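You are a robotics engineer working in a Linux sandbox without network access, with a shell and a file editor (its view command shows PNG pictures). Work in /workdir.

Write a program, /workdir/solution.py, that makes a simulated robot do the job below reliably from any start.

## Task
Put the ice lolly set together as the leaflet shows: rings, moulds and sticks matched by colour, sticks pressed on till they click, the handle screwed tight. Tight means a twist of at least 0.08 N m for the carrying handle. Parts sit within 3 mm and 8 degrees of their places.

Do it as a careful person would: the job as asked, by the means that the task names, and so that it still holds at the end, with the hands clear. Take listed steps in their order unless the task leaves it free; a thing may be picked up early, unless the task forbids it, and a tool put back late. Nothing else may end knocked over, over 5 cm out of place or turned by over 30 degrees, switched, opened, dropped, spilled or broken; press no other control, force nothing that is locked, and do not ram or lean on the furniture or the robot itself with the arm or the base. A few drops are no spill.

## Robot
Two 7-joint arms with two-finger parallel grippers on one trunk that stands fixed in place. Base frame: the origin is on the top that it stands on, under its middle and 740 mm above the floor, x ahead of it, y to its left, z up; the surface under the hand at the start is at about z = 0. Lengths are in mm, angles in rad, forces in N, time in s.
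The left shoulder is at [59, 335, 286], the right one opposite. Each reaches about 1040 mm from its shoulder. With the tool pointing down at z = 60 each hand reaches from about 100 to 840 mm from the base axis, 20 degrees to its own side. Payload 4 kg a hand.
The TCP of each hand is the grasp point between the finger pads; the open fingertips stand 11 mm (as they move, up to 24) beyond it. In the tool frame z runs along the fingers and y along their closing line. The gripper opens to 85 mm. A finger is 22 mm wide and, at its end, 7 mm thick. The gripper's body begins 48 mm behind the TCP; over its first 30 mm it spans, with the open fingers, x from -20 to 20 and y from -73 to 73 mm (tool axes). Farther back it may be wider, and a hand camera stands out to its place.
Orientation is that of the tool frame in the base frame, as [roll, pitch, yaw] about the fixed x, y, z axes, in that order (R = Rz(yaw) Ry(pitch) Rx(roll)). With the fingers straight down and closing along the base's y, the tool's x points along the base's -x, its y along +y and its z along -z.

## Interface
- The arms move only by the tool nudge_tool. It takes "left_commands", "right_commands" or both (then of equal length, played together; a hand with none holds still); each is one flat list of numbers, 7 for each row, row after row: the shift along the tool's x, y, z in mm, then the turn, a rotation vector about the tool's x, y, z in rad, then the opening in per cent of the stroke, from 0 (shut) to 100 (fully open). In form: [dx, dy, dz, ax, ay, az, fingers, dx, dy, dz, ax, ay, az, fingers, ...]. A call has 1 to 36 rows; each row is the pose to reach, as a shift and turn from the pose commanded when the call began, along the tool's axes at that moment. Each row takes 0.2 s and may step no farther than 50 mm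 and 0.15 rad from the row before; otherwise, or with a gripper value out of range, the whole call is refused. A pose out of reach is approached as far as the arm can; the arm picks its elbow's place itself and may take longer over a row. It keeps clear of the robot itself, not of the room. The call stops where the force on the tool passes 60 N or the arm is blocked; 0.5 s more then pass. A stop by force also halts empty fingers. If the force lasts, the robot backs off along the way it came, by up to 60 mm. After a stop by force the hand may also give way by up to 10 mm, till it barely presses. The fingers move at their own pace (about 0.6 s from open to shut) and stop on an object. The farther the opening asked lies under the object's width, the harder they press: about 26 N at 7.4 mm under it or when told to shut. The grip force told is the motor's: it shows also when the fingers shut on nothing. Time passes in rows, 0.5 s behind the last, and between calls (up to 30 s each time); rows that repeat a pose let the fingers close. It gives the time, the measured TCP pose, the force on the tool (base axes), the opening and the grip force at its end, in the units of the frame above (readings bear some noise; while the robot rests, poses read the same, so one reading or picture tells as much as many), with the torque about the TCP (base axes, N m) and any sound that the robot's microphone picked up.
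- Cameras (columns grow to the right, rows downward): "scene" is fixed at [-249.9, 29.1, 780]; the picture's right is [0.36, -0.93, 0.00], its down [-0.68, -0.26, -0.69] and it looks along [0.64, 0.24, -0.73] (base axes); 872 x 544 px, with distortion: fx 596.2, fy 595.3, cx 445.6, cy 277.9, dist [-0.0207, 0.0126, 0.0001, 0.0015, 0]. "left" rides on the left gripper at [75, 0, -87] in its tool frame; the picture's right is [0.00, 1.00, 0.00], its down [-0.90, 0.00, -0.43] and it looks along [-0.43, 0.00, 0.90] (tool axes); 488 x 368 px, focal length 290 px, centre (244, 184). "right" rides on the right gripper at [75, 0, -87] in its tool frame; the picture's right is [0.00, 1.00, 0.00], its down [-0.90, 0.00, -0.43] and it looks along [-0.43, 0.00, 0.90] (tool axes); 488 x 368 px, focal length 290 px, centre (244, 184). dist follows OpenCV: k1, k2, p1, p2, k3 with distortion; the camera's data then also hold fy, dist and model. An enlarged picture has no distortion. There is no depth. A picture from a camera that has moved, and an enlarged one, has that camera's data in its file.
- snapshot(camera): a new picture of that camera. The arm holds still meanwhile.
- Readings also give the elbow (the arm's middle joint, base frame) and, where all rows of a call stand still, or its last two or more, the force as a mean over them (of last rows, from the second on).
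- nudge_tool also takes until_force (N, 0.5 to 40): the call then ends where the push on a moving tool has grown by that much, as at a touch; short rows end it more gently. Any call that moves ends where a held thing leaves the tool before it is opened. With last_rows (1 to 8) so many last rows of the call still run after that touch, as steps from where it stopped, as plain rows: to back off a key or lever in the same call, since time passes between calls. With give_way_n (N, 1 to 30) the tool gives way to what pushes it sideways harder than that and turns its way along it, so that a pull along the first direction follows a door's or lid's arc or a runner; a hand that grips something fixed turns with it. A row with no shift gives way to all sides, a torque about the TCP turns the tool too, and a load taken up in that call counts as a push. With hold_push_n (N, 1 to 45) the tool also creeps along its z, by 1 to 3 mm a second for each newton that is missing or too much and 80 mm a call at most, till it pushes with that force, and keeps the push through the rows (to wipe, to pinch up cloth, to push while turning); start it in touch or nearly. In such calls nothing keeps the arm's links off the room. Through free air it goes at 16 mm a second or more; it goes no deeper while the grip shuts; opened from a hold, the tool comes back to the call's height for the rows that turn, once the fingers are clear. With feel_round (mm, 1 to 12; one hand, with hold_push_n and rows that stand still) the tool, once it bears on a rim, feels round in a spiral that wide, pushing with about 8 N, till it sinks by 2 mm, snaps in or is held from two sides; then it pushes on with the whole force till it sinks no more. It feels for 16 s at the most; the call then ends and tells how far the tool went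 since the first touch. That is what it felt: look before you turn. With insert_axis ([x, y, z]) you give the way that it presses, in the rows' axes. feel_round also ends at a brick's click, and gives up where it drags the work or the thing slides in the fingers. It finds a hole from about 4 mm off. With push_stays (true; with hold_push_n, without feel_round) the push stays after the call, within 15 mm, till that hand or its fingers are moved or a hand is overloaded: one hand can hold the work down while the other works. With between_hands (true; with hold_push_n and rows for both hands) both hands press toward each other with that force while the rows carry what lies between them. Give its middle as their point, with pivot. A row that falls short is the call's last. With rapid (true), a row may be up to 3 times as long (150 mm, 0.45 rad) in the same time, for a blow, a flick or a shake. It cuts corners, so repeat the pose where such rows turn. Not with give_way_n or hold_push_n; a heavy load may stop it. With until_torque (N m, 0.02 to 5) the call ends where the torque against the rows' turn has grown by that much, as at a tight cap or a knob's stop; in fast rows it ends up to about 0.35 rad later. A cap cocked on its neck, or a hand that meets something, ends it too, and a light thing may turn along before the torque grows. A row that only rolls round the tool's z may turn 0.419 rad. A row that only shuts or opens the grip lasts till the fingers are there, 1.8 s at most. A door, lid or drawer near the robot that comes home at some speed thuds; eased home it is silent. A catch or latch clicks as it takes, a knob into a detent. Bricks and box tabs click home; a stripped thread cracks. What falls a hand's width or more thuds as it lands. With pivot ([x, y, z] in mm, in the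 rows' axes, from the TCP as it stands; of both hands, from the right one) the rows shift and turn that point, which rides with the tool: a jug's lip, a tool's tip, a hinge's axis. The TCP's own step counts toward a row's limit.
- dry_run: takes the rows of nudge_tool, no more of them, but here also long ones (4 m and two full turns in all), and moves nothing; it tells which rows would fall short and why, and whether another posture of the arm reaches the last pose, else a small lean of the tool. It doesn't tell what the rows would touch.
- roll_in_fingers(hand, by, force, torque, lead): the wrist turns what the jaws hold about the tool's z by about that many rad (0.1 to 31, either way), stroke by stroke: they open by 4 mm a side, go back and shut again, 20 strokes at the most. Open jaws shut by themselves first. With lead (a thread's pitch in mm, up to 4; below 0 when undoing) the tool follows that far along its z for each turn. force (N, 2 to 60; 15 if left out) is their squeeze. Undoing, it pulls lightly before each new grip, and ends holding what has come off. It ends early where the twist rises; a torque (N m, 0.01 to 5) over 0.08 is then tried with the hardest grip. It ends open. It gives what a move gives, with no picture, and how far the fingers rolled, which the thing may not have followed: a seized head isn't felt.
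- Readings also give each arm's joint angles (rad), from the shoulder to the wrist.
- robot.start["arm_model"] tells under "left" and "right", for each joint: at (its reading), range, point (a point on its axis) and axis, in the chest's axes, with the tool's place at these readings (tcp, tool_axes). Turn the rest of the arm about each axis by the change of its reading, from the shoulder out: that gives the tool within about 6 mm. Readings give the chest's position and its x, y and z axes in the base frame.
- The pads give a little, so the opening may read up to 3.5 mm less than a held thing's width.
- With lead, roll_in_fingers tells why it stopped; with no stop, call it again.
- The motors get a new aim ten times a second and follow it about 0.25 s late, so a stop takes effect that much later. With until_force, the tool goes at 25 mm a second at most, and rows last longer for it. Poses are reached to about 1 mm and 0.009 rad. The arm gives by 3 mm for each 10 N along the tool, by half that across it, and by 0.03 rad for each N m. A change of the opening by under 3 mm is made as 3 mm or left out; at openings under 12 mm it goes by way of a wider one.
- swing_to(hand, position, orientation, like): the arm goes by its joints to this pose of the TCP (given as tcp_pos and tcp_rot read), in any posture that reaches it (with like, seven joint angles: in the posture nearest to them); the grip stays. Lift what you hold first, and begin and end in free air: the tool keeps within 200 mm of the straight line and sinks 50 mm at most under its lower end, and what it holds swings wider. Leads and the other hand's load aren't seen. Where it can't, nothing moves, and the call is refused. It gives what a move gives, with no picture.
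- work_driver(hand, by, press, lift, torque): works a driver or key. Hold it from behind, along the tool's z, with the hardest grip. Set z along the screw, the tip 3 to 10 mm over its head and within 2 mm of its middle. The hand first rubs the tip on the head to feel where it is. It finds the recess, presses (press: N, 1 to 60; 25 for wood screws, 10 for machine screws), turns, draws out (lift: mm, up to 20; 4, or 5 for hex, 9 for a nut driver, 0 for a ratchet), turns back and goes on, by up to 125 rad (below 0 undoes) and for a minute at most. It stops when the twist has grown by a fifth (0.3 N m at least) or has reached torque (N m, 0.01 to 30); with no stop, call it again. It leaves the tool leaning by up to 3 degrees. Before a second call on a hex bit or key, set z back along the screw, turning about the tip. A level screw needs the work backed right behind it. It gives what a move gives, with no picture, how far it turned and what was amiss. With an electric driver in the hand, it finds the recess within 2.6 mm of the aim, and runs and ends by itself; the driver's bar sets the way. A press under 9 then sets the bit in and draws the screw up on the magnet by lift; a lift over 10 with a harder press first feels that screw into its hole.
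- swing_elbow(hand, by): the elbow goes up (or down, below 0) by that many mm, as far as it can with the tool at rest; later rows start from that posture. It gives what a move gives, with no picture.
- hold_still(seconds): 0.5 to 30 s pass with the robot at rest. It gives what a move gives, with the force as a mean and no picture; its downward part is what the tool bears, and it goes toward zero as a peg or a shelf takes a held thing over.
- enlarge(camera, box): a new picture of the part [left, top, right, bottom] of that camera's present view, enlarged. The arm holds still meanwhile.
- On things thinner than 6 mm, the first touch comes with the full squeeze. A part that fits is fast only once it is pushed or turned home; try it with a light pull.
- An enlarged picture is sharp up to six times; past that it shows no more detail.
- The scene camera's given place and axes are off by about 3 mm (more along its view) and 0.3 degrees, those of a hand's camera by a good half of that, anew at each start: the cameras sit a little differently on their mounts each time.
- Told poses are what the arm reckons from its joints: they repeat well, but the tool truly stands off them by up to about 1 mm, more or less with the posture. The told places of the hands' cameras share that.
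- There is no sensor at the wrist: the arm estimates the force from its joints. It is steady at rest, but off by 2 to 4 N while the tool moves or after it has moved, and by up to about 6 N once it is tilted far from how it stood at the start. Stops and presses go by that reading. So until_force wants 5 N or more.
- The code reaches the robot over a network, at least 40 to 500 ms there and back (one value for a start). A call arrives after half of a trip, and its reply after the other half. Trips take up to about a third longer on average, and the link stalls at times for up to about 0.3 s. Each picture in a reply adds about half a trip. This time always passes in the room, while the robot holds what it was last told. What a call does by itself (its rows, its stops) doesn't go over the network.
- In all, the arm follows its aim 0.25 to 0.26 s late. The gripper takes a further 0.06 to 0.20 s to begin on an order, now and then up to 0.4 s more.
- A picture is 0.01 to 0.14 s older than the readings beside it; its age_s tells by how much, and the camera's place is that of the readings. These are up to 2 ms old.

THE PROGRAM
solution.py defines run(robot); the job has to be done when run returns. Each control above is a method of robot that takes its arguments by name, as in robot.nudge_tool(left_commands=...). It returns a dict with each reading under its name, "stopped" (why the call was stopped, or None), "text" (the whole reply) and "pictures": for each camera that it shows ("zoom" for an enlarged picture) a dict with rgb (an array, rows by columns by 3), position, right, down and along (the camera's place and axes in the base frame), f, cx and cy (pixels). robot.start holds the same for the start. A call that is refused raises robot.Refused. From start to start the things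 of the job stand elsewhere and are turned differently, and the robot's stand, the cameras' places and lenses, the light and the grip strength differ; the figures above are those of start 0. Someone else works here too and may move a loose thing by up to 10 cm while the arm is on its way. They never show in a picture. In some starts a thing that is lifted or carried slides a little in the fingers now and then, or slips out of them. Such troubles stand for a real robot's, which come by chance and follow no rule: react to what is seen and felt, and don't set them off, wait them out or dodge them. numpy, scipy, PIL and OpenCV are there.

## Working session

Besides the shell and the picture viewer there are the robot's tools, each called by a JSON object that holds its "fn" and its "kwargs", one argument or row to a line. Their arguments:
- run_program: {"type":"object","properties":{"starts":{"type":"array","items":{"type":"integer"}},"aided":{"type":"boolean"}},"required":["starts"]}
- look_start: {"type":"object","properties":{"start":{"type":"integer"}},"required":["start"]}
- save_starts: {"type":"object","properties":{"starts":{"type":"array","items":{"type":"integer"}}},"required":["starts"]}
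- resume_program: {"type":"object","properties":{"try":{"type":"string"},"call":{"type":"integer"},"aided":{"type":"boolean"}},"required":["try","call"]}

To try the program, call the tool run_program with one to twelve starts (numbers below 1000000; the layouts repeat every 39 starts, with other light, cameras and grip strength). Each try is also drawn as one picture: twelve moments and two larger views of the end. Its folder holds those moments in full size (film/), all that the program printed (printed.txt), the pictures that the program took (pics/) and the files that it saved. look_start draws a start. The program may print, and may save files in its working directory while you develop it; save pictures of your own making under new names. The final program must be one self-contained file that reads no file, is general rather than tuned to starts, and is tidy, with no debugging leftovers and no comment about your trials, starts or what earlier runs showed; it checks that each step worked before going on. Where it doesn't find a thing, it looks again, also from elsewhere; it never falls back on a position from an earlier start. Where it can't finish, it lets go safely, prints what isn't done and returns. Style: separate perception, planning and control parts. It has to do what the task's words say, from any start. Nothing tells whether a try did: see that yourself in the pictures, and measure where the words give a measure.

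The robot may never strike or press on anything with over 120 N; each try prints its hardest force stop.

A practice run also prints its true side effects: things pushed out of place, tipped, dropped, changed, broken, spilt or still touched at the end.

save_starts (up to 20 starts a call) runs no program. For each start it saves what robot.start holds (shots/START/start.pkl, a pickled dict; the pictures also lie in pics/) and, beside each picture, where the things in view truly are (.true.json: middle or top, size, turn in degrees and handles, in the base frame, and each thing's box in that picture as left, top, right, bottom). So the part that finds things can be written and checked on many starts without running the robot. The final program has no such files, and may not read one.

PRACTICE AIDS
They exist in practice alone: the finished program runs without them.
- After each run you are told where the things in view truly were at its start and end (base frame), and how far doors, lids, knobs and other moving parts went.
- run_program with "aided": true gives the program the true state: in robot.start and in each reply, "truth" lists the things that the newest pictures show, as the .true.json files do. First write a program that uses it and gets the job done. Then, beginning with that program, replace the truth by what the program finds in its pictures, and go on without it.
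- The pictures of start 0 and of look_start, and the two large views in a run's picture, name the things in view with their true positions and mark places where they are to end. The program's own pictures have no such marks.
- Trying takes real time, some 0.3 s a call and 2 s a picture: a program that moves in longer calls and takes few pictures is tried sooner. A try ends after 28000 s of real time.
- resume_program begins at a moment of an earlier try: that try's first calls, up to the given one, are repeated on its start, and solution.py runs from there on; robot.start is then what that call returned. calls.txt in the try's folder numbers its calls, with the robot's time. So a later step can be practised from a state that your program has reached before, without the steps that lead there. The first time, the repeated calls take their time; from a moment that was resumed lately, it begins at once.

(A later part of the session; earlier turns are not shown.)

View /workdir/runs/002_start1/pics/000_scene.png

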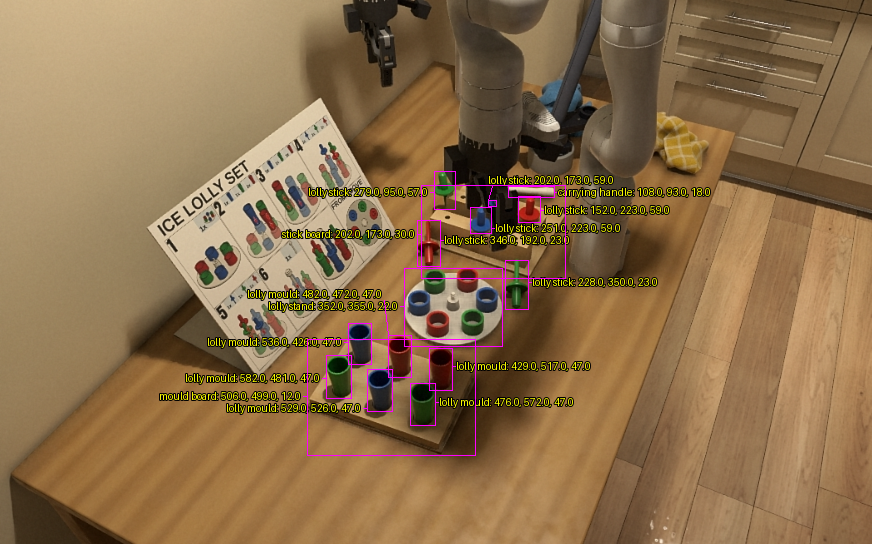

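```bash
cd /workdir; mkdir -p dev v; cat > dev/summ.py <<'E'
import pickle, json, numpy as np, cv2
for s in range(39):
    d=pickle.load(open(f'shots/{s}/start.pkl','rb'))
    th={}
    for c in ['scene','left','right']:
        for t in json.load(open(f'shots/{s}/pics/000_{c}.true.json'))['things']:
            th[(t['name'],tuple(t['centre']))]=t
    p=d['pictures']['scene']
    print('==',s,'cam',p['position'],p['f'],p['rgb'].shape,'L',d['left_tcp_pos'],'R',d['right_tcp_pos'], d['chest position'])
    for k,t in sorted(th.items()):
        if t['name'] in('lolly mould','lolly stick') and t['tilt']==0 and t['centre'][2] in (47,59): continue
        print('   ',t['name'],t['centre'],t['yaw'],t['tilt'], t['size'] if 'lolly m' not in t['name'] and 'lolly st' not in t['name'] else '')
    print('   n', sum(k[0]=='lolly mould' for k in th), sum(k[0]=='lolly stick' for k in th))
E
python3 dev/summ.py | head -420
```

```text
== 0 cam [-249.9   29.1  780. ] 596.2 (544, 872, 3) L [481.4, 563.6, 242.6] R [372.9, 50.0, 262.4] [-0.1, 0.2, 285.8]
    carrying handle [167.0, 30.0, 17.0] -179.0 91 [32.0, 32.0, 132.0]
    lolly leaflet [543.0, 71.0, 133.0] -136.0 0 [420.0, 193.0, 265.0]
    lolly mould [392.0, 520.0, 17.0] -144.0 87 
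    lolly mould [448.0, 362.0, 39.0] -19.0 0 
    lolly stand [352.0, 284.0, 22.0] -135.0 0 
    lolly stick [100.0, 104.0, 31.0] -140.0 111 
    lolly stick [105.0, 216.0, 18.0] -149.0 73 
    lolly stick [255.0, 217.0, 23.0] 16.0 111 
    mould board [520.0, 421.0, 12.0] -135.0 0 [150.0, 230.0, 24.0]
   n 6 6
== 1 cam [ 653.2 1190.4  958.6] 729.2 (544, 872, 3) L [360.7, 506.5, 331.4] R [375.9, 15.5, 307.3] [-0.1, 0.0, 285.8]
    carrying handle [108.0, 93.0, 18.0] 168.0 83 [32.0, 32.0, 132.0]
    lolly stand [352.0, 355.0, 22.0] -135.0 0 
    lolly stick [228.0, 350.0, 23.0] -26.0 111 
    lolly stick [279.0, 95.0, 57.0] -138.0 8 
    lolly stick [346.0, 192.0, 23.0] 103.0 111 
    mould board [506.0, 499.0, 12.0] -131.0 0 [150.0, 230.0, 24.0]
    stick board [202.0, 173.0, 30.0] -135.0 0 [200.0, 230.0, 60.0]
   n 6 6
== 2 cam [-115.6  107.6  872.9] 552.0 (544, 872, 3) L [439.0, 560.1, 338.4] R [375.1, 26.2, 310.0] [0.1, 0.0, 286.0]
    carrying handle [159.0, 98.0, 17.0] -139.0 91 [32.0, 32.0, 132.0]
    lolly leaflet [534.0, 113.0, 133.0] -131.0 0 [420.0, 193.0, 265.0]
    lolly mould [436.0, 593.0, 39.0] -128.0 0 
    lolly mould [545.0, 350.0, 39.0] 135.0 0 
    lolly mould [651.0, 479.0, 39.0] -122.0 0 
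    lolly stand [351.0, 384.0, 22.0] 40.0 0 
    lolly stick [224.0, 69.0, 31.0] -138.0 111 
    lolly stick [258.0, 322.0, 23.0] 57.0 111 
    lolly stick [398.0, 128.0, 23.0] -58.0 111 
    mould board [520.0, 491.0, 12.0] -147.0 0 [150.0, 230.0, 24.0]
   n 6 6
== 3 cam [  -1.2   41.7 1091.9] 653.1 (544, 872, 3) L [468.0, 466.1, 345.8] R [374.7, -29.4, 332.2] [-0.0, 0.1, 285.8]
    carrying handle [361.0, -319.0, 14.0] 10.0 87 [32.0, 32.0, 132.0]
    lolly leaflet [578.0, 130.0, 133.0] -86.0 0 [420.0, 193.0, 265.0]
    lolly mould [189.0, 298.0, 39.0] 176.0 0 
    lolly stand [258.0, 84.0, 22.0] 7.0 0 
    lolly stick [145.0, -12.0, 23.0] -112.0 111 
    lolly stick [387.0, -158.0, 58.0] -108.0 4 
    stick board [320.0, -135.0, 30.0] -90.0 0 [200.0, 230.0, 60.0]
   n 6 6
== 4 cam [656.3 865.3 670. ] 644.9 (544, 872, 3) L [384.5, 574.9, 323.7] R [371.9, 56.3, 335.7] [-0.2, -0.0, 285.8]
    carrying handle [185.0, 21.0, 22.0] 95.0 87 [32.0, 32.0, 132.0]
    lolly leaflet [517.0, 67.0, 133.0] -136.0 0 [420.0, 193.0, 265.0]
    lolly stand [340.0, 284.0, 22.0] -129.0 0 
    lolly stick [210.0, 252.0, 23.0] -14.0 111 
    stick board [202.0, 102.0, 30.0] -135.0 0 [200.0, 230.0, 60.0]
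   n 6 6
== 5 cam [407.1 966.1 587.9] 729.2 (544, 872, 3) L [353.4, 548.0, 351.5] R [375.3, 27.1, 318.9] [-0.1, -0.1, 286.0]
    carrying handle [84.0, 56.0, 74.0] -135.0 0 [32.0, 32.0, 132.0]
    lolly leaflet [500.0, 65.0, 133.0] -135.0 0 [420.0, 193.0, 265.0]
    lolly mould [309.0, 434.0, 39.0] 39.0 0 
    lolly mould [345.0, 503.0, 39.0] 7.0 0 
    lolly stand [265.0, 287.0, 22.0] -129.0 0 
    lolly stick [101.0, 220.0, 58.0] 50.0 0 
    lolly stick [320.0, 138.0, 23.0] 134.0 111 
    mould board [449.0, 421.0, 12.0] -135.0 0 [150.0, 230.0, 24.0]
   n 6 6
== 6 cam [-259.8  209.   715.7] 600.7 (544, 872, 3) L [473.9, 556.1, 317.9] R [375.3, 29.1, 328.8] [-0.1, 0.0, 285.8]
    carrying handle [136.0, 111.0, 21.0] 134.0 87 [32.0, 32.0, 132.0]
    lolly leaflet [517.0, 48.0, 133.0] -133.0 0 [420.0, 193.0, 265.0]
    lolly mould [360.0, 449.0, 39.0] 145.0 0 
    lolly stand [395.0, 260.0, 22.0] 126.0 0 
    lolly stick [102.0, 239.0, 23.0] -157.0 111 
    lolly stick [243.0, 24.0, 57.0] 26.0 8 
    lolly stick [260.0, 251.0, 18.0] -19.0 73 
    mould board [520.0, 421.0, 12.0] -135.0 0 [150.0, 230.0, 24.0]
   n 6 6
== 7 cam [ 271.3 1568.6 1106.5] 729.2 (544, 872, 3) L [406.0, 469.3, 282.5] R [373.8, 42.4, 336.7] [-0.0, -0.1, 286.0]
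    carrying handle [134.0, -16.0, 18.0] -165.0 82 [32.0, 32.0, 132.0]
    lolly leaflet [560.0, 83.0, 133.0] -136.0 0 [420.0, 193.0, 265.0]
    lolly mould [409.0, 539.0, 17.0] -133.0 87 
    lolly stand [358.0, 299.0, 22.0] -134.0 0 
    lolly stick [121.0, 246.0, 18.0] 111.0 73 
    lolly stick [244.0, -18.0, 31.0] -76.0 124 
    mould board [520.0, 421.0, 12.0] -135.0 0 [150.0, 230.0, 24.0]
   n 6 6
== 8 cam [-261.3   61.4  753.6] 618.0 (544, 872, 3) L [424.0, 621.3, 255.7] R [371.9, 58.5, 268.7] [-0.1, -0.0, 285.8]
    carrying handle [179.0, 1.0, 13.0] -134.0 87 [32.0, 32.0, 132.0]
    lolly leaflet [591.0, 88.0, 133.0] -137.0 0 [420.0, 193.0, 265.0]
    lolly mould [385.0, 514.0, 17.0] -119.0 87 
    lolly stand [388.0, 320.0, 22.0] -135.0 0 
    lolly stick [169.0, 170.0, 57.0] 48.0 6 
    lolly stick [201.0, 90.0, 31.0] -86.0 111 
    lolly stick [248.0, 31.0, 31.0] -51.0 111 
    lolly stick [282.0, 329.0, 23.0] -48.0 111 
    lolly stick [317.0, 237.0, 17.0] 73.0 73 
    lolly stick [445.0, 106.0, 23.0] -22.0 111 
    stick board [237.0, 138.0, 30.0] -135.0 0 [200.0, 230.0, 60.0]
   n 6 6
== 9 cam [-783.7   26.8 1350.5] 729.2 (544, 872, 3) L [464.8, 570.3, 264.3] R [376.1, 5.2, 340.1] [0.0, 0.1, 285.8]
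    carrying handle [145.0, 32.0, 18.0] 157.0 83 [32.0, 32.0, 132.0]
    lolly mould [458.0, 580.0, 17.0] 11.0 87 
    lolly mould [549.0, 229.0, 17.0] 159.0 87 
    lolly mould [643.0, 329.0, 22.0] -180.0 78 
    lolly stand [347.0, 301.0, 22.0] -117.0 0 
    lolly stick [125.0, 115.0, 31.0] -11.0 111 
    lolly stick [225.0, 2.0, 31.0] -167.0 111 
    lolly stick [462.0, -46.0, 18.0] -22.0 73 
    mould board [520.0, 421.0, 12.0] -135.0 0 [150.0, 230.0, 24.0]
    stick board [202.0, 102.0, 30.0] -135.0 0 [200.0, 230.0, 60.0]
   n 6 6
== 10 cam [406.2 989.6 684.1] 729.2 (544, 872, 3) L [408.5, 450.0, 339.3] R [374.5, 38.9, 272.8] [0.0, -0.1, 285.7]
    carrying handle [128.0, 113.0, 17.0] -113.0 91 [32.0, 32.0, 132.0]
    lolly leaflet [573.0, 135.0, 133.0] -135.0 0 [420.0, 193.0, 265.0]
    lolly stand [352.0, 355.0, 22.0] -135.0 0 
    lolly stick [249.0, 340.0, 23.0] 41.0 111 
    lolly stick [301.0, 208.0, 57.0] 20.0 7 
    lolly stick [397.0, 205.0, 23.0] 52.0 111 
    stick board [202.0, 173.0, 30.0] -135.0 0 [200.0, 230.0, 60.0]
   n 6 6
== 11 cam [498.6 895.1 711. ] 657.6 (544, 872, 3) L [418.5, 458.9, 276.1] R [369.0, 73.9, 344.7] [0.2, -0.0, 285.9]
    carrying handle [132.0, -9.0, 18.0] -162.0 83 [32.0, 32.0, 132.0]
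    lolly leaflet [587.0, 136.0, 133.0] -138.0 0 [420.0, 193.0, 265.0]
    lolly mould [385.0, 471.0, 39.0] -172.0 0 
    lolly stand [322.0, 288.0, 22.0] -129.0 0 
    lolly stick [110.0, 132.0, 31.0] -95.0 111 
    lolly stick [171.0, 187.0, 55.0] 124.0 15 
    mould board [520.0, 421.0, 12.0] -135.0 0 [150.0, 230.0, 24.0]
   n 6 6
== 12 cam [ 545.8 1583.7 1112.6] 729.2 (544, 872, 3) L [444.8, 518.9, 261.6] R [376.1, 6.7, 289.1] [0.1, -0.0, 285.9]
    carrying handle [168.0, 89.0, 17.0] -113.0 91 [32.0, 32.0, 132.0]
    lolly mould [521.0, 429.0, 39.0] -136.0 0 
    lolly stand [423.0, 355.0, 22.0] -135.0 0 
    lolly stick [174.0, 193.0, 31.0] 160.0 111 
    lolly stick [200.0, 305.0, 23.0] 116.0 111 
    lolly stick [330.0, 58.0, 23.0] -90.0 111 
    lolly stick [345.0, 233.0, 57.0] 17.0 8 
    lolly stick [423.0, 171.0, 23.0] 28.0 111 
    mould board [590.0, 491.0, 12.0] -135.0 0 [150.0, 230.0, 24.0]
    stick board [270.0, 172.0, 30.0] -137.0 0 [200.0, 230.0, 60.0]
   n 6 6
== 13 cam [ 578.   996.9 1113.4] 729.2 (544, 872, 3) L [415.4, 446.1, 269.3] R [375.8, 24.6, 316.8] [-0.0, 0.1, 285.9]
    carrying handle [187.0, 46.0, 21.0] 47.0 87 [32.0, 32.0, 132.0]
    lolly mould [368.0, 488.0, 17.0] 60.0 87 
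    lolly stand [352.0, 303.0, 22.0] -136.0 0 
    lolly stick [114.0, 131.0, 31.0] 167.0 113 
    lolly stick [138.0, 254.0, 23.0] 176.0 111 
    lolly stick [297.0, 200.0, 23.0] 37.0 111 
    mould board [520.0, 421.0, 12.0] -135.0 0 [150.0, 230.0, 24.0]
    stick board [202.0, 102.0, 30.0] -135.0 0 [200.0, 230.0, 60.0]
   n 6 6
== 14 cam [-243.2  161.5  776.9] 639.6 (544, 872, 3) L [397.8, 482.0, 315.0] R [376.2, 11.3, 283.6] [0.1, 0.1, 285.8]
    carrying handle [188.0, 41.0, 22.0] 24.0 87 [32.0, 32.0, 132.0]
    lolly leaflet [593.0, 82.0, 133.0] -131.0 0 [420.0, 193.0, 265.0]
    lolly stand [334.0, 300.0, 22.0] -159.0 0 
    lolly stick [411.0, 165.0, 23.0] 101.0 111 
    stick board [202.0, 103.0, 30.0] -135.0 0 [200.0, 230.0, 60.0]
   n 6 6
== 15 cam [ 418.  1050.8  628.7] 697.3 (544, 872, 3) L [481.5, 511.4, 287.7] R [375.5, 20.0, 265.8] [-0.0, -0.0, 285.9]
    carrying handle [87.0, 128.0, 18.0] -154.0 83 [32.0, 32.0, 132.0]
    lolly leaflet [547.0, 122.0, 133.0] -141.0 0 [420.0, 193.0, 265.0]
    lolly mould [506.0, 373.0, 39.0] 47.0 0 
    lolly stand [379.0, 318.0, 22.0] 58.0 0 
    lolly stick [118.0, 203.0, 31.0] -43.0 111 
    lolly stick [178.0, 370.0, 23.0] -79.0 109 
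    mould board [520.0, 491.0, 12.0] -135.0 0 [150.0, 230.0, 24.0]
   n 6 6
== 16 cam [502.2 995.7 630.7] 729.2 (544, 872, 3) L [400.1, 451.9, 348.9] R [373.7, 46.6, 337.3] [-0.1, -0.1, 285.7]
    carrying handle [201.0, 70.0, 20.0] -6.0 86 [32.0, 32.0, 132.0]
    lolly leaflet [593.0, 104.0, 133.0] -135.0 0 [420.0, 193.0, 265.0]
    lolly mould [626.0, 300.0, 35.0] -178.0 51 
    lolly stand [351.0, 375.0, 22.0] -139.0 0 
    lolly stick [294.0, 39.0, 29.0] 71.0 94 
    lolly stick [335.0, 269.0, 23.0] 37.0 111 
    lolly stick [405.0, 136.0, 23.0] 35.0 111 
    stick board [237.0, 138.0, 30.0] -135.0 0 [200.0, 230.0, 60.0]
   n 6 6
== 17 cam [-387.9  212.9  671.6] 637.5 (544, 872, 3) L [441.0, 599.4, 284.5] R [370.5, 64.4, 247.7] [-0.0, -0.2, 285.8]
    carrying handle [95.0, 70.0, 18.0] -179.0 83 [32.0, 32.0, 132.0]
    lolly leaflet [563.0, 80.0, 133.0] -134.0 0 [420.0, 193.0, 265.0]
    lolly mould [426.0, 512.0, 39.0] -179.0 0 
    lolly stand [300.0, 327.0, 22.0] -125.0 0 
    lolly stick [143.0, 252.0, 23.0] -115.0 111 
    lolly stick [265.0, -13.0, 23.0] -83.0 111 
    lolly stick [354.0, 47.0, 24.0] 55.0 75 
    stick board [202.0, 102.0, 30.0] -135.0 0 [200.0, 230.0, 60.0]
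   n 6 6
== 18 cam [  88.7 -112.  1017.3] 647.0 (544, 872, 3) L [455.1, 378.2, 256.4] R [456.2, -57.5, 275.8] [0.1, 0.1, 285.8]
    carrying handle [340.0, -253.0, 17.0] -95.0 91 [32.0, 32.0, 132.0]
    lolly leaflet [571.0, 53.0, 133.0] -86.0 0 [420.0, 193.0, 265.0]
    lolly stand [282.0, 106.0, 22.0] -94.0 0 
    lolly stick [170.0, -98.0, 23.0] 165.0 111 
    lolly stick [337.0, 10.0, 23.0] 94.0 111 
    lolly stick [378.0, -183.0, 31.0] 17.0 111 
    mould board [320.0, 314.0, 12.0] -90.0 0 [150.0, 230.0, 24.0]
   n 6 6
== 19 cam [-308.   237.9 1163.4] 729.2 (544, 872, 3) L [445.7, 626.9, 256.3] R [375.3, 23.6, 256.1] [0.2, -0.1, 285.6]
    carrying handle [190.0, 149.0, 17.0] -96.0 91 [32.0, 32.0, 132.0]
    lolly mould [478.0, 606.0, 17.0] -151.0 87 
    lolly stand [441.0, 341.0, 22.0] -135.0 0 
    lolly stick [251.0, 373.0, 23.0] -136.0 111 
    lolly stick [306.0, 325.0, 23.0] -177.0 111 
    mould board [590.0, 491.0, 12.0] -135.0 0 [150.0, 230.0, 24.0]
    stick board [272.0, 173.0, 30.0] -135.0 0 [200.0, 230.0, 60.0]
   n 6 6
== 20 cam [-146.5  173.9  859.4] 594.1 (544, 872, 3) L [434.3, 613.9, 257.8] R [374.8, 31.6, 261.5] [0.0, 0.1, 285.9]
    carrying handle [107.0, 46.0, 22.0] 133.0 87 [32.0, 32.0, 132.0]
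    lolly leaflet [600.0, 136.0, 133.0] -127.0 0 [420.0, 193.0, 265.0]
    lolly mould [364.0, 451.0, 39.0] -23.0 0 
    lolly stand [345.0, 230.0, 22.0] -130.0 0 
    lolly stick [123.0, 249.0, 23.0] -150.0 111 
    stick board [166.0, 67.0, 30.0] -135.0 0 [200.0, 230.0, 60.0]
   n 6 6
== 21 cam [-200.3   64.9  787.3] 561.7 (544, 872, 3) L [426.0, 460.3, 334.6] R [372.3, 49.9, 285.7] [0.0, 0.0, 285.8]
    carrying handle [210.0, 51.0, 18.0] -118.0 83 [32.0, 32.0, 132.0]
    lolly leaflet [677.0, 100.0, 133.0] -135.0 0 [420.0, 193.0, 265.0]
    lolly mould [532.0, 598.0, 17.0] 39.0 87 
    lolly stand [400.0, 384.0, 22.0] -105.0 0 
    lolly stick [200.0, 174.0, 31.0] 165.0 123 
    lolly stick [338.0, 55.0, 31.0] 120.0 111 
    lolly stick [455.0, 81.0, 22.0] 57.0 98 
    stick board [308.0, 138.0, 30.0] -135.0 0 [200.0, 230.0, 60.0]
   n 6 6
== 22 cam [619.5 980.9 627.1] 729.2 (544, 872, 3) L [473.0, 511.3, 322.9] R [375.7, 21.3, 278.0] [-0.1, -0.1, 285.7]
    carrying handle [138.0, 66.0, 17.0] 180.0 91 [32.0, 32.0, 132.0]
    lolly leaflet [571.0, 136.0, 133.0] -135.0 0 [420.0, 193.0, 265.0]
    lolly mould [407.0, 564.0, 39.0] 131.0 0 
    lolly stand [304.0, 429.0, 22.0] 134.0 0 
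    lolly stick [204.0, 326.0, 23.0] 1.0 111 
    lolly stick [382.0, 164.0, 17.0] -49.0 73 
    mould board [520.0, 491.0, 12.0] -135.0 0 [150.0, 230.0, 24.0]
   n 6 6
== 23 cam [450.5 955.5 654. ] 729.2 (544, 872, 3) L [380.0, 432.9, 313.7] R [376.5, 2.8, 343.3] [-0.0, 0.1, 285.8]
    carrying handle [153.0, 21.0, 17.0] 179.0 91 [32.0, 32.0, 132.0]
    lolly mould [385.0, 470.0, 39.0] -21.0 0 
    lolly stand [332.0, 325.0, 22.0] -40.0 0 
    lolly stick [104.0, 240.0, 23.0] 129.0 111 
    lolly stick [299.0, 216.0, 17.0] -125.0 73 
    lolly stick [457.0, 125.0, 18.0] -63.0 73 
    mould board [520.0, 421.0, 12.0] -135.0 0 [150.0, 230.0, 24.0]
    stick board [202.0, 102.0, 30.0] -135.0 0 [200.0, 230.0, 60.0]
   n 6 6
== 24 cam [ 563.8 1613.8 1015.7] 729.2 (544, 872, 3) L [474.8, 489.2, 298.8] R [374.8, 35.9, 253.8] [-0.0, 0.1, 286.0]
    carrying handle [183.0, 34.0, 22.0] -55.0 87 [32.0, 32.0, 132.0]
    lolly leaflet [555.0, 75.0, 133.0] -135.0 0 [420.0, 193.0, 265.0]
    lolly mould [373.0, 439.0, 39.0] 99.0 0 
    lolly stand [314.0, 296.0, 22.0] 142.0 0 
    lolly stick [406.0, 248.0, 23.0] 48.0 111 
    stick board [202.0, 102.0, 30.0] -135.0 0 [200.0, 230.0, 60.0]
   n 6 6
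== 25 cam [-234.2   48.6  733.1] 561.1 (544, 872, 3) L [443.2, 475.5, 291.9] R [452.1, 83.9, 254.4] [0.0, 0.2, 285.7]
    carrying handle [123.0, 84.0, 21.0] 23.0 87 [32.0, 32.0, 132.0]
    lolly leaflet [575.0, 67.0, 133.0] -128.0 0 [420.0, 193.0, 265.0]
    lolly mould [386.0, 507.0, 17.0] -143.0 87 
    lolly mould [423.0, 362.0, 36.0] -49.0 49 
    lolly mould [608.0, 287.0, 36.0] -54.0 47 
    lolly stand [352.0, 284.0, 22.0] -135.0 0 
    lolly stick [196.0, 312.0, 23.0] 22.0 111 
    lolly stick [255.0, 245.0, 21.0] -34.0 95 
    lolly stick [328.0, 106.0, 58.0] 22.0 6 
    mould board [520.0, 421.0, 12.0] -135.0 0 [150.0, 230.0, 24.0]
   n 6 6
== 26 cam [-174.3  153.7  862.7] 613.5 (544, 872, 3) L [343.2, 525.6, 243.3] R [372.1, 54.7, 301.4] [-0.1, 0.0, 285.7]
    carrying handle [166.0, 25.0, 17.0] 179.0 91 [32.0, 32.0, 132.0]
    lolly leaflet [571.0, 65.0, 133.0] -135.0 0 [420.0, 193.0, 265.0]
    lolly stand [375.0, 269.0, 22.0] -139.0 0 
    lolly stick [101.0, 128.0, 31.0] -24.0 111 
    lolly stick [161.0, 197.0, 55.0] 97.0 10 
    lolly stick [390.0, 142.0, 18.0] 102.0 73 
    mould board [518.0, 421.0, 12.0] -137.0 0 [150.0, 230.0, 24.0]
   n 6 6
== 27 cam [-170.9 -365.6  798.8] 687.9 (544, 872, 3) L [464.5, 436.1, 292.4] R [375.8, -13.7, 254.7] [-0.1, -0.0, 285.8]
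    carrying handle [350.0, -225.0, 17.0] -108.0 91 [32.0, 32.0, 132.0]
    lolly leaflet [608.0, 100.0, 133.0] -90.0 0 [420.0, 193.0, 265.0]
    lolly stand [295.0, 106.0, 22.0] 11.0 0 
    lolly stick [203.0, -35.0, 31.0] 174.0 124 
    lolly stick [452.0, 12.0, 23.0] 178.0 111 
    stick board [320.0, -135.0, 30.0] -90.0 0 [200.0, 230.0, 60.0]
   n 6 6
== 28 cam [-728.5   99.3 1386.7] 729.2 (544, 872, 3) L [488.5, 537.7, 289.1] R [375.3, 27.1, 280.6] [-0.0, 0.1, 285.8]
    carrying handle [128.0, 60.0, 17.0] -157.0 91 [32.0, 32.0, 132.0]
    lolly leaflet [561.0, 72.0, 133.0] -135.0 0 [420.0, 193.0, 265.0]
    lolly stand [323.0, 317.0, 22.0] -146.0 0 
    lolly stick [105.0, 135.0, 31.0] -101.0 111 
    lolly stick [221.0, 290.0, 23.0] 49.0 111 
    lolly stick [354.0, 70.0, 23.0] 60.0 111 
    mould board [510.0, 425.0, 12.0] -138.0 0 [150.0, 230.0, 24.0]
   n 6 6
== 29 cam [  20.1 -783.3  348.5] 729.2 (544, 872, 3) L [492.6, 470.5, 316.9] R [458.7, -40.1, 246.8] [0.2, -0.1, 285.8]
    carrying handle [373.0, -298.0, 14.0] -170.0 87 [32.0, 32.0, 132.0]
    lolly leaflet [609.0, 186.0, 133.0] -86.0 0 [420.0, 193.0, 265.0]
    lolly mould [471.0, 279.0, 24.0] -92.0 74 
    lolly stand [287.0, 124.0, 22.0] 6.0 0 
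    lolly stick [192.0, -44.0, 23.0] 162.0 111 
    lolly stick [404.0, -172.0, 31.0] -147.0 111 
    lolly stick [509.0, 67.0, 23.0] -26.0 111 
    stick board [320.0, -135.0, 30.0] -90.0 0 [200.0, 230.0, 60.0]
   n 6 6
== 30 cam [-298.5   42.5  654.3] 612.9 (544, 872, 3) L [398.0, 484.3, 284.5] R [373.3, 46.2, 247.7] [-0.0, 0.1, 286.0]
    carrying handle [156.0, 91.0, 22.0] -41.0 87 [32.0, 32.0, 132.0]
    lolly leaflet [551.0, 114.0, 133.0] -136.0 0 [420.0, 193.0, 265.0]
    lolly mould [393.0, 491.0, 39.0] -65.0 0 
    lolly mould [476.0, 355.0, 17.0] -43.0 87 
    lolly stand [352.0, 355.0, 22.0] -135.0 0 
    lolly stick [211.0, 334.0, 23.0] 77.0 111 
    lolly stick [285.0, 260.0, 23.0] 56.0 111 
    lolly stick [348.0, 250.0, 23.0] 8.0 111 
    mould board [520.0, 491.0, 12.0] -135.0 0 [150.0, 230.0, 24.0]
   n 6 6
== 31 cam [-220.4  216.1  789.6] 597.0 (544, 872, 3) L [437.7, 637.2, 294.4] R [374.5, 34.9, 243.2] [0.1, -0.0, 285.8]
    carrying handle [155.0, 56.0, 74.0] -135.0 0 [32.0, 32.0, 132.0]
    lolly leaflet [575.0, 95.0, 133.0] -137.0 0 [420.0, 193.0, 265.0]
    lolly stand [291.0, 331.0, 22.0] 29.0 0 
    lolly stick [113.0, 138.0, 31.0] 106.0 116 
    lolly stick [133.0, 228.0, 23.0] 178.0 111 
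    lolly stick [365.0, 104.0, 23.0] -46.0 111 
    stick board [202.0, 102.0, 30.0] -135.0 0 [200.0, 230.0, 60.0]
   n 6 6
== 32 cam [-176.7   59.6  702. ] 595.5 (544, 872, 3) L [451.8, 470.6, 252.1] R [375.3, 26.2, 348.0] [-0.0, -0.1, 285.9]
    carrying handle [222.0, 120.0, 22.0] -61.0 87 [32.0, 32.0, 132.0]
    lolly mould [545.0, 565.0, 39.0] -164.0 0 
    lolly stand [444.0, 346.0, 22.0] 42.0 0 
    lolly stick [261.0, 291.0, 17.0] 63.0 73 
    lolly stick [456.0, 182.0, 23.0] 86.0 111 
    mould board [626.0, 456.0, 12.0] -135.0 0 [150.0, 230.0, 24.0]
    stick board [308.0, 138.0, 30.0] -135.0 0 [200.0, 230.0, 60.0]
   n 6 6
== 33 cam [-293.6  159.3  748.7] 552.0 (544, 872, 3) L [443.9, 607.5, 283.8] R [374.0, 36.9, 274.5] [-0.1, -0.0, 285.8]
    carrying handle [82.0, 49.0, 14.0] 128.0 87 [32.0, 32.0, 132.0]
    lolly leaflet [571.0, 65.0, 133.0] -135.0 0 [420.0, 193.0, 265.0]
    lolly mould [381.0, 471.0, 39.0] -27.0 0 
    lolly stand [352.0, 284.0, 22.0] -135.0 0 
    lolly stick [114.0, 127.0, 31.0] -87.0 111 
    lolly stick [316.0, 178.0, 17.0] -135.0 73 
    lolly stick [364.0, 106.0, 23.0] 163.0 111 
    stick board [202.0, 102.0, 30.0] -135.0 0 [200.0, 230.0, 60.0]
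   n 6 6
== 34 cam [-285.2  175.2  769. ] 598.9 (544, 872, 3) L [380.2, 590.8, 352.5] R [372.1, 53.3, 322.7] [0.1, 0.0, 285.8]
    carrying handle [116.0, 45.0, 22.0] -53.0 87 [32.0, 32.0, 132.0]
    lolly leaflet [500.0, 21.0, 133.0] -136.0 0 [420.0, 193.0, 265.0]
    lolly mould [545.0, 280.0, 39.0] 120.0 0 
    lolly stand [337.0, 315.0, 22.0] -137.0 0 
    lolly stick [170.0, 303.0, 23.0] 58.0 111 
    lolly stick [366.0, 132.0, 23.0] -41.0 111 
    stick board [198.0, 91.0, 30.0] -138.0 0 [200.0, 230.0, 60.0]
   n 6 6
== 35 cam [-141.7   96.3  808.2] 570.3 (544, 872, 3) L [426.2, 620.1, 253.7] R [376.1, 23.4, 258.0] [-0.0, 0.0, 285.8]
    carrying handle [137.0, 108.0, 22.0] 137.0 87 [32.0, 32.0, 132.0]
    lolly leaflet [517.0, 6.0, 133.0] -135.0 0 [420.0, 193.0, 265.0]
    lolly mould [389.0, 423.0, 39.0] -101.0 0 
    lolly mould [448.0, 532.0, 39.0] 170.0 0 
    lolly stand [352.0, 284.0, 22.0] -135.0 0 
    lolly stick [236.0, 36.0, 58.0] -46.0 3 
    lolly stick [247.0, 287.0, 23.0] 37.0 111 
    lolly stick [347.0, 164.0, 23.0] 60.0 111 
    lolly stick [391.0, 131.0, 21.0] 108.0 89 
    stick board [202.0, 103.0, 30.0] -135.0 0 [200.0, 230.0, 60.0]
   n 6 6
== 36 cam [-597.6 -193.7  803.9] 729.2 (544, 872, 3) L [387.1, 458.7, 310.3] R [375.3, 24.3, 292.6] [0.0, -0.1, 285.6]
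    carrying handle [99.0, 50.0, 22.0] 147.0 87 [32.0, 32.0, 132.0]
    lolly leaflet [481.0, -17.0, 133.0] -134.0 0 [420.0, 193.0, 265.0]
    lolly mould [392.0, 478.0, 39.0] 93.0 0 
    lolly stand [362.0, 222.0, 22.0] -130.0 0 
    lolly stick [182.0, 286.0, 23.0] 19.0 111 
    lolly stick [267.0, 174.0, 23.0] 47.0 111 
    mould board [484.0, 385.0, 12.0] -135.0 0 [150.0, 230.0, 24.0]
   n 6 6
== 37 cam [434.1 931.  624.8] 641.0 (544, 872, 3) L [432.5, 453.9, 339.7] R [372.2, 55.8, 263.7] [0.2, 0.1, 285.8]
    carrying handle [155.0, 56.0, 74.0] -135.0 0 [32.0, 32.0, 132.0]
    lolly leaflet [543.0, 86.0, 133.0] -131.0 0 [420.0, 193.0, 265.0]
    lolly mould [422.0, 511.0, 39.0] 104.0 0 
    lolly stand [361.0, 275.0, 22.0] -140.0 0 
    lolly stick [174.0, 284.0, 23.0] -144.0 111 
    lolly stick [452.0, 175.0, 23.0] 140.0 111 
    stick board [202.0, 102.0, 30.0] -135.0 0 [200.0, 230.0, 60.0]
   n 6 6
== 38 cam [-296.3  142.   724.3] 611.4 (544, 872, 3) L [384.0, 558.2, 352.6] R [373.0, 48.2, 347.1] [-0.0, -0.1, 286.0]
    carrying handle [132.0, 87.0, 21.0] 21.0 87 [32.0, 32.0, 132.0]
    lolly leaflet [586.0, 76.0, 133.0] -136.0 0 [420.0, 193.0, 265.0]
    lolly mould [393.0, 478.0, 39.0] -66.0 0 
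    lolly stand [318.0, 313.0, 22.0] -38.0 0 
    lolly stick [216.0, 222.0, 58.0] -27.0 5 
    lolly stick [229.0, 25.0, 31.0] -29.0 111 
    lolly stick [368.0, 60.0, 23.0] -12.0 111 
    stick board [202.0, 102.0, 30.0] -135.0 0 [200.0, 230.0, 60.0]
   n 6 6
```

```bash
cd /workdir; cat > dev/mont.py <<'E'
import pickle, json, numpy as np, cv2
ims=[]
for s in range(39):
    d=pickle.load(open(f'shots/{s}/start.pkl','rb'))
    im=d['pictures']['scene']['rgb'][:,:,::-1].copy()
    im=cv2.resize(im,(654,408),interpolation=cv2.INTER_AREA)
    cv2.putText(im,str(s),(10,30),0,1,(0,255,255),2)
    ims.append(im)
while len(ims)%9: ims.append(ims[0]*0)
for k in range(len(ims)//9):
    cv2.imwrite(f'v/mont{k}.png',np.vstack([np.hstack(ims[k*9+r*3:k*9+r*3+3]) for r in range(3)]))
E
python3 dev/mont.py
```

```text
(no output)
```

View /workdir/v/mont0.png

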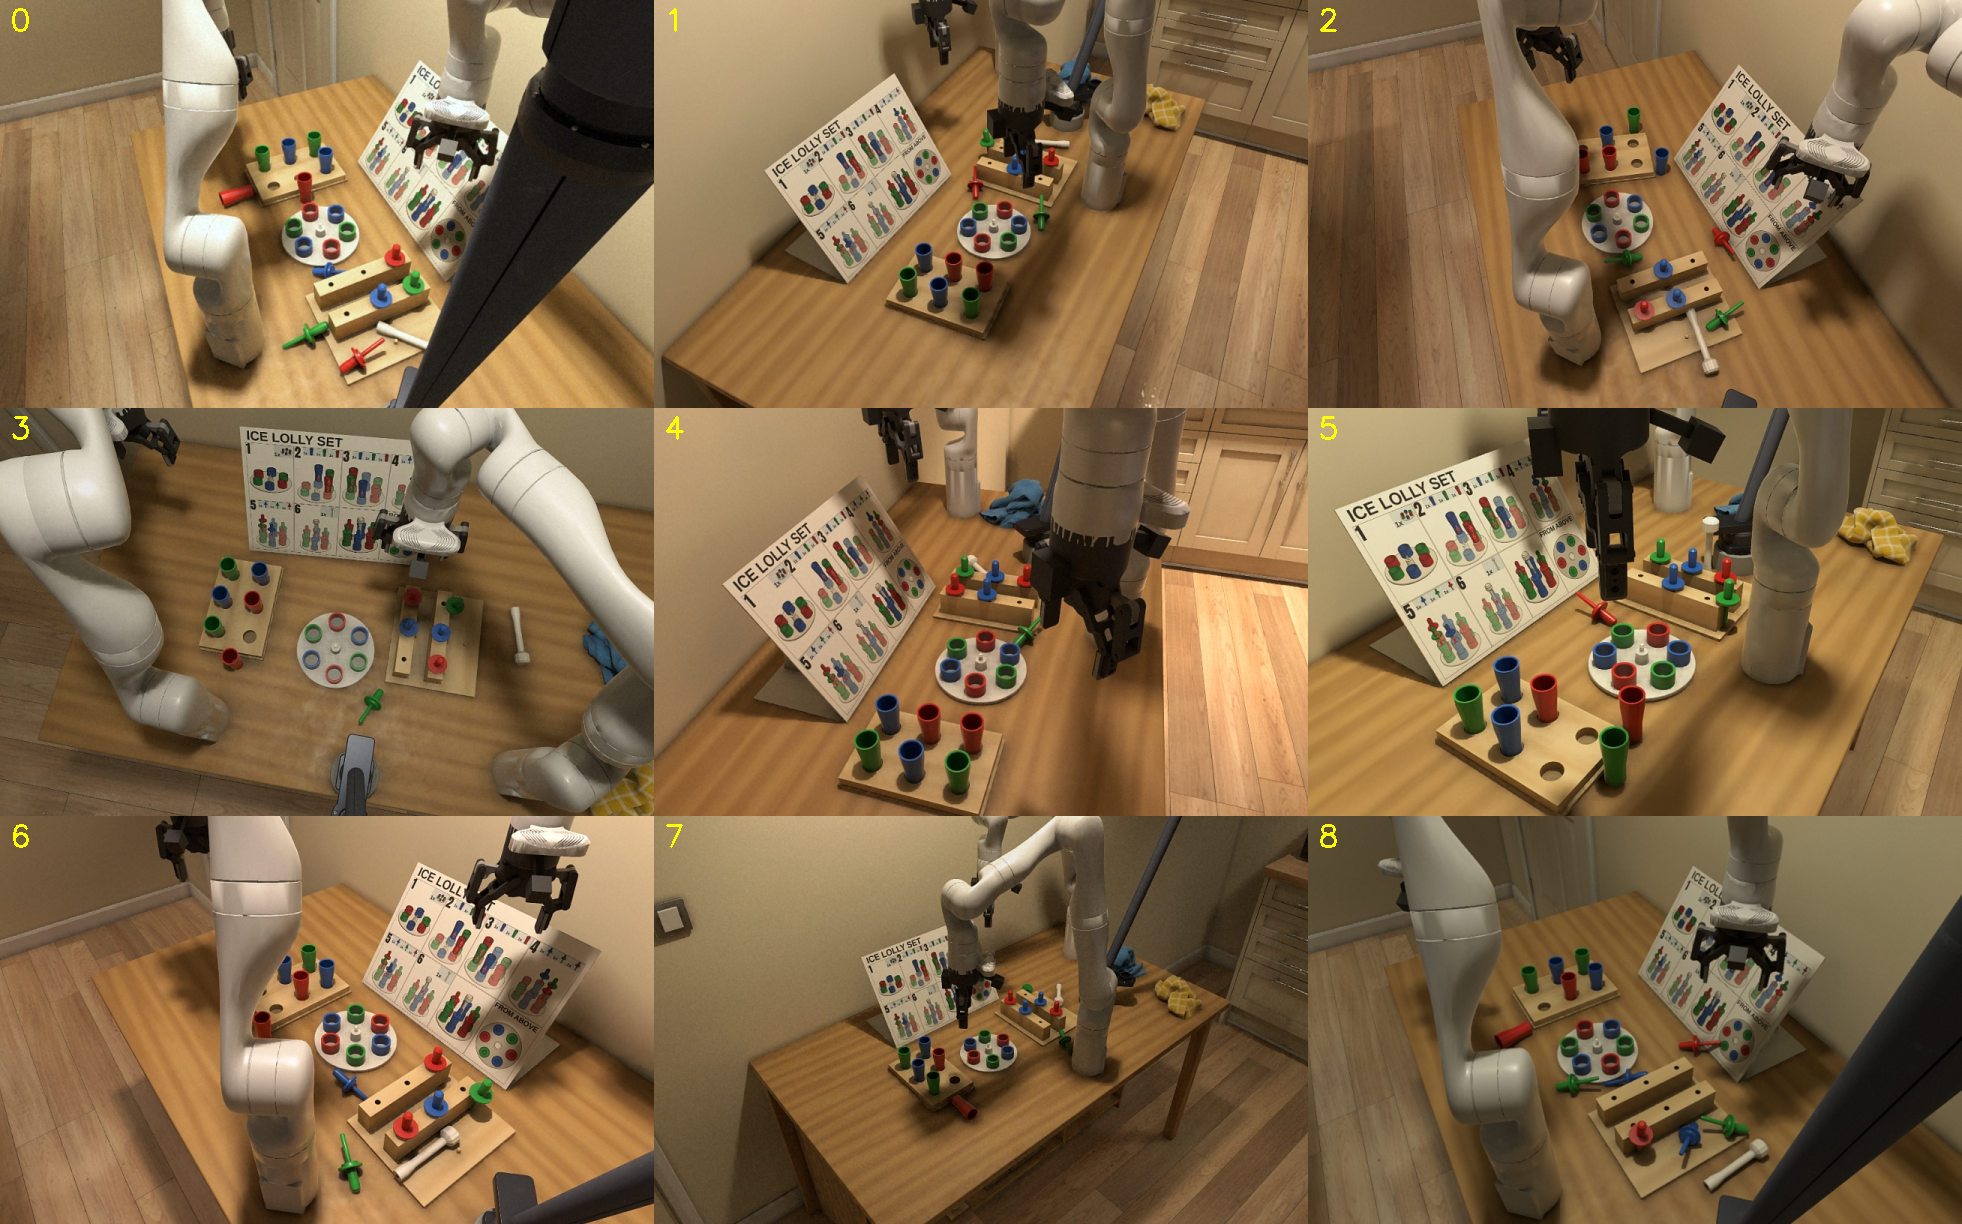

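View /workdir/v/mont1.png

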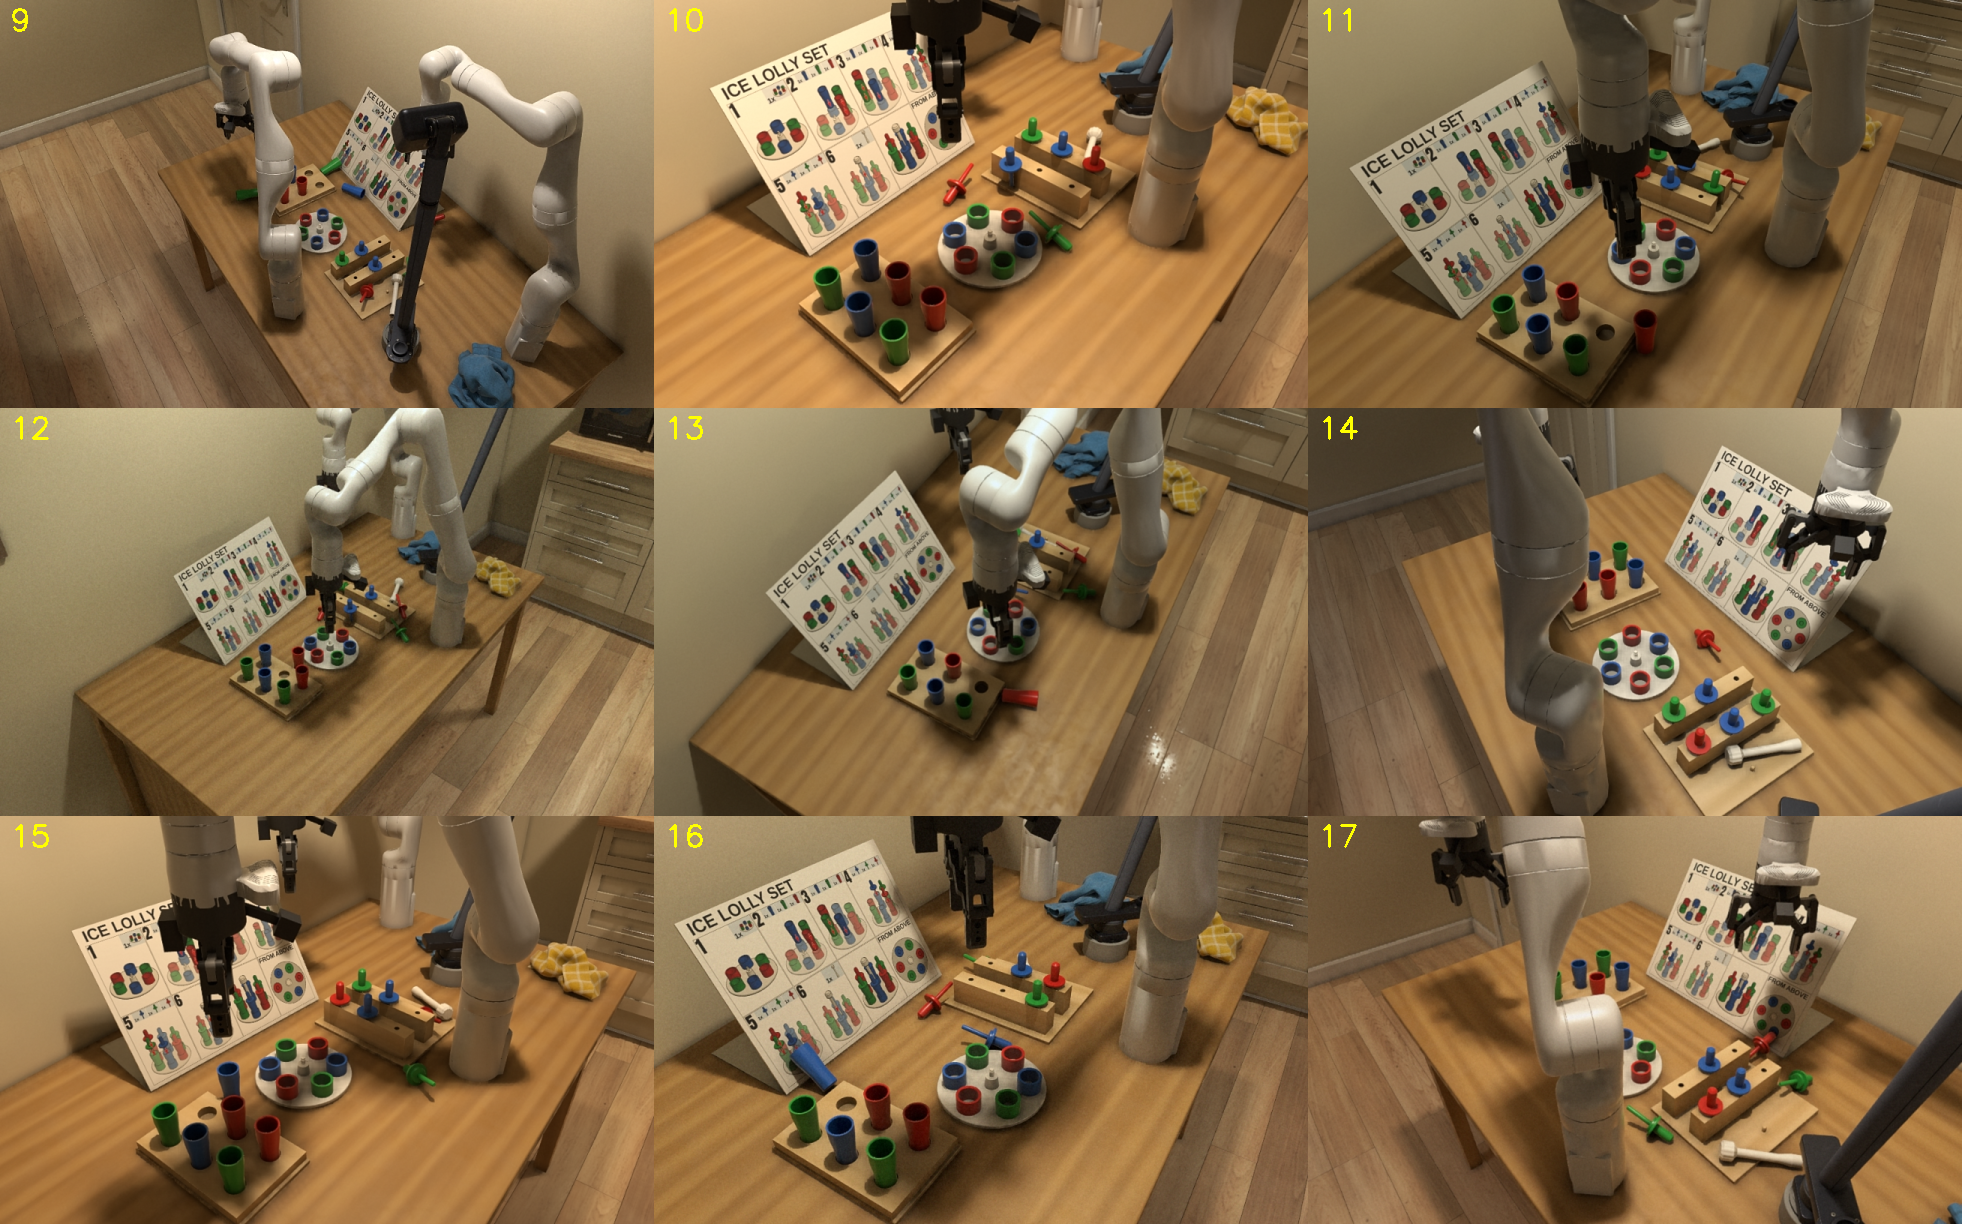

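```bash
cd /workdir; cat > solution.py <<'E'
import numpy as np, pickle
def run(robot):
    tr=robot.start['truth']
    print(tr)
    for t in (tr['things'] if isinstance(tr,dict) else tr):
        print(t)
    r=robot.enlarge(camera='scene',box=[30,60,400,380])
    print(r['text']); print({k:(v if k!='rgb' else v.shape) for k,v in r['pictures']['zoom'].items()})
    r=robot.enlarge(camera='scene',box=[60,110,260,240])
    r=robot.enlarge(camera='scene',box=[180,60,380,210])
    r=robot.enlarge(camera='scene',box=[120,210,320,360])
    r=robot.enlarge(camera='scene',box=[230,150,430,300])
    r=robot.enlarge(camera='scene',box=[370,270,520,390])
    r=robot.enlarge(camera='scene',box=[400,130,640,300])
    r=robot.enlarge(camera='scene',box=[160,340,440,540])
    r=robot.enlarge(camera='left',box=[0,0,244,184])
    print({k:(v if k!='rgb' else v.shape) for k,v in r['pictures']['zoom'].items()})
    print(r.keys())
E
```

```text
(no output)
```

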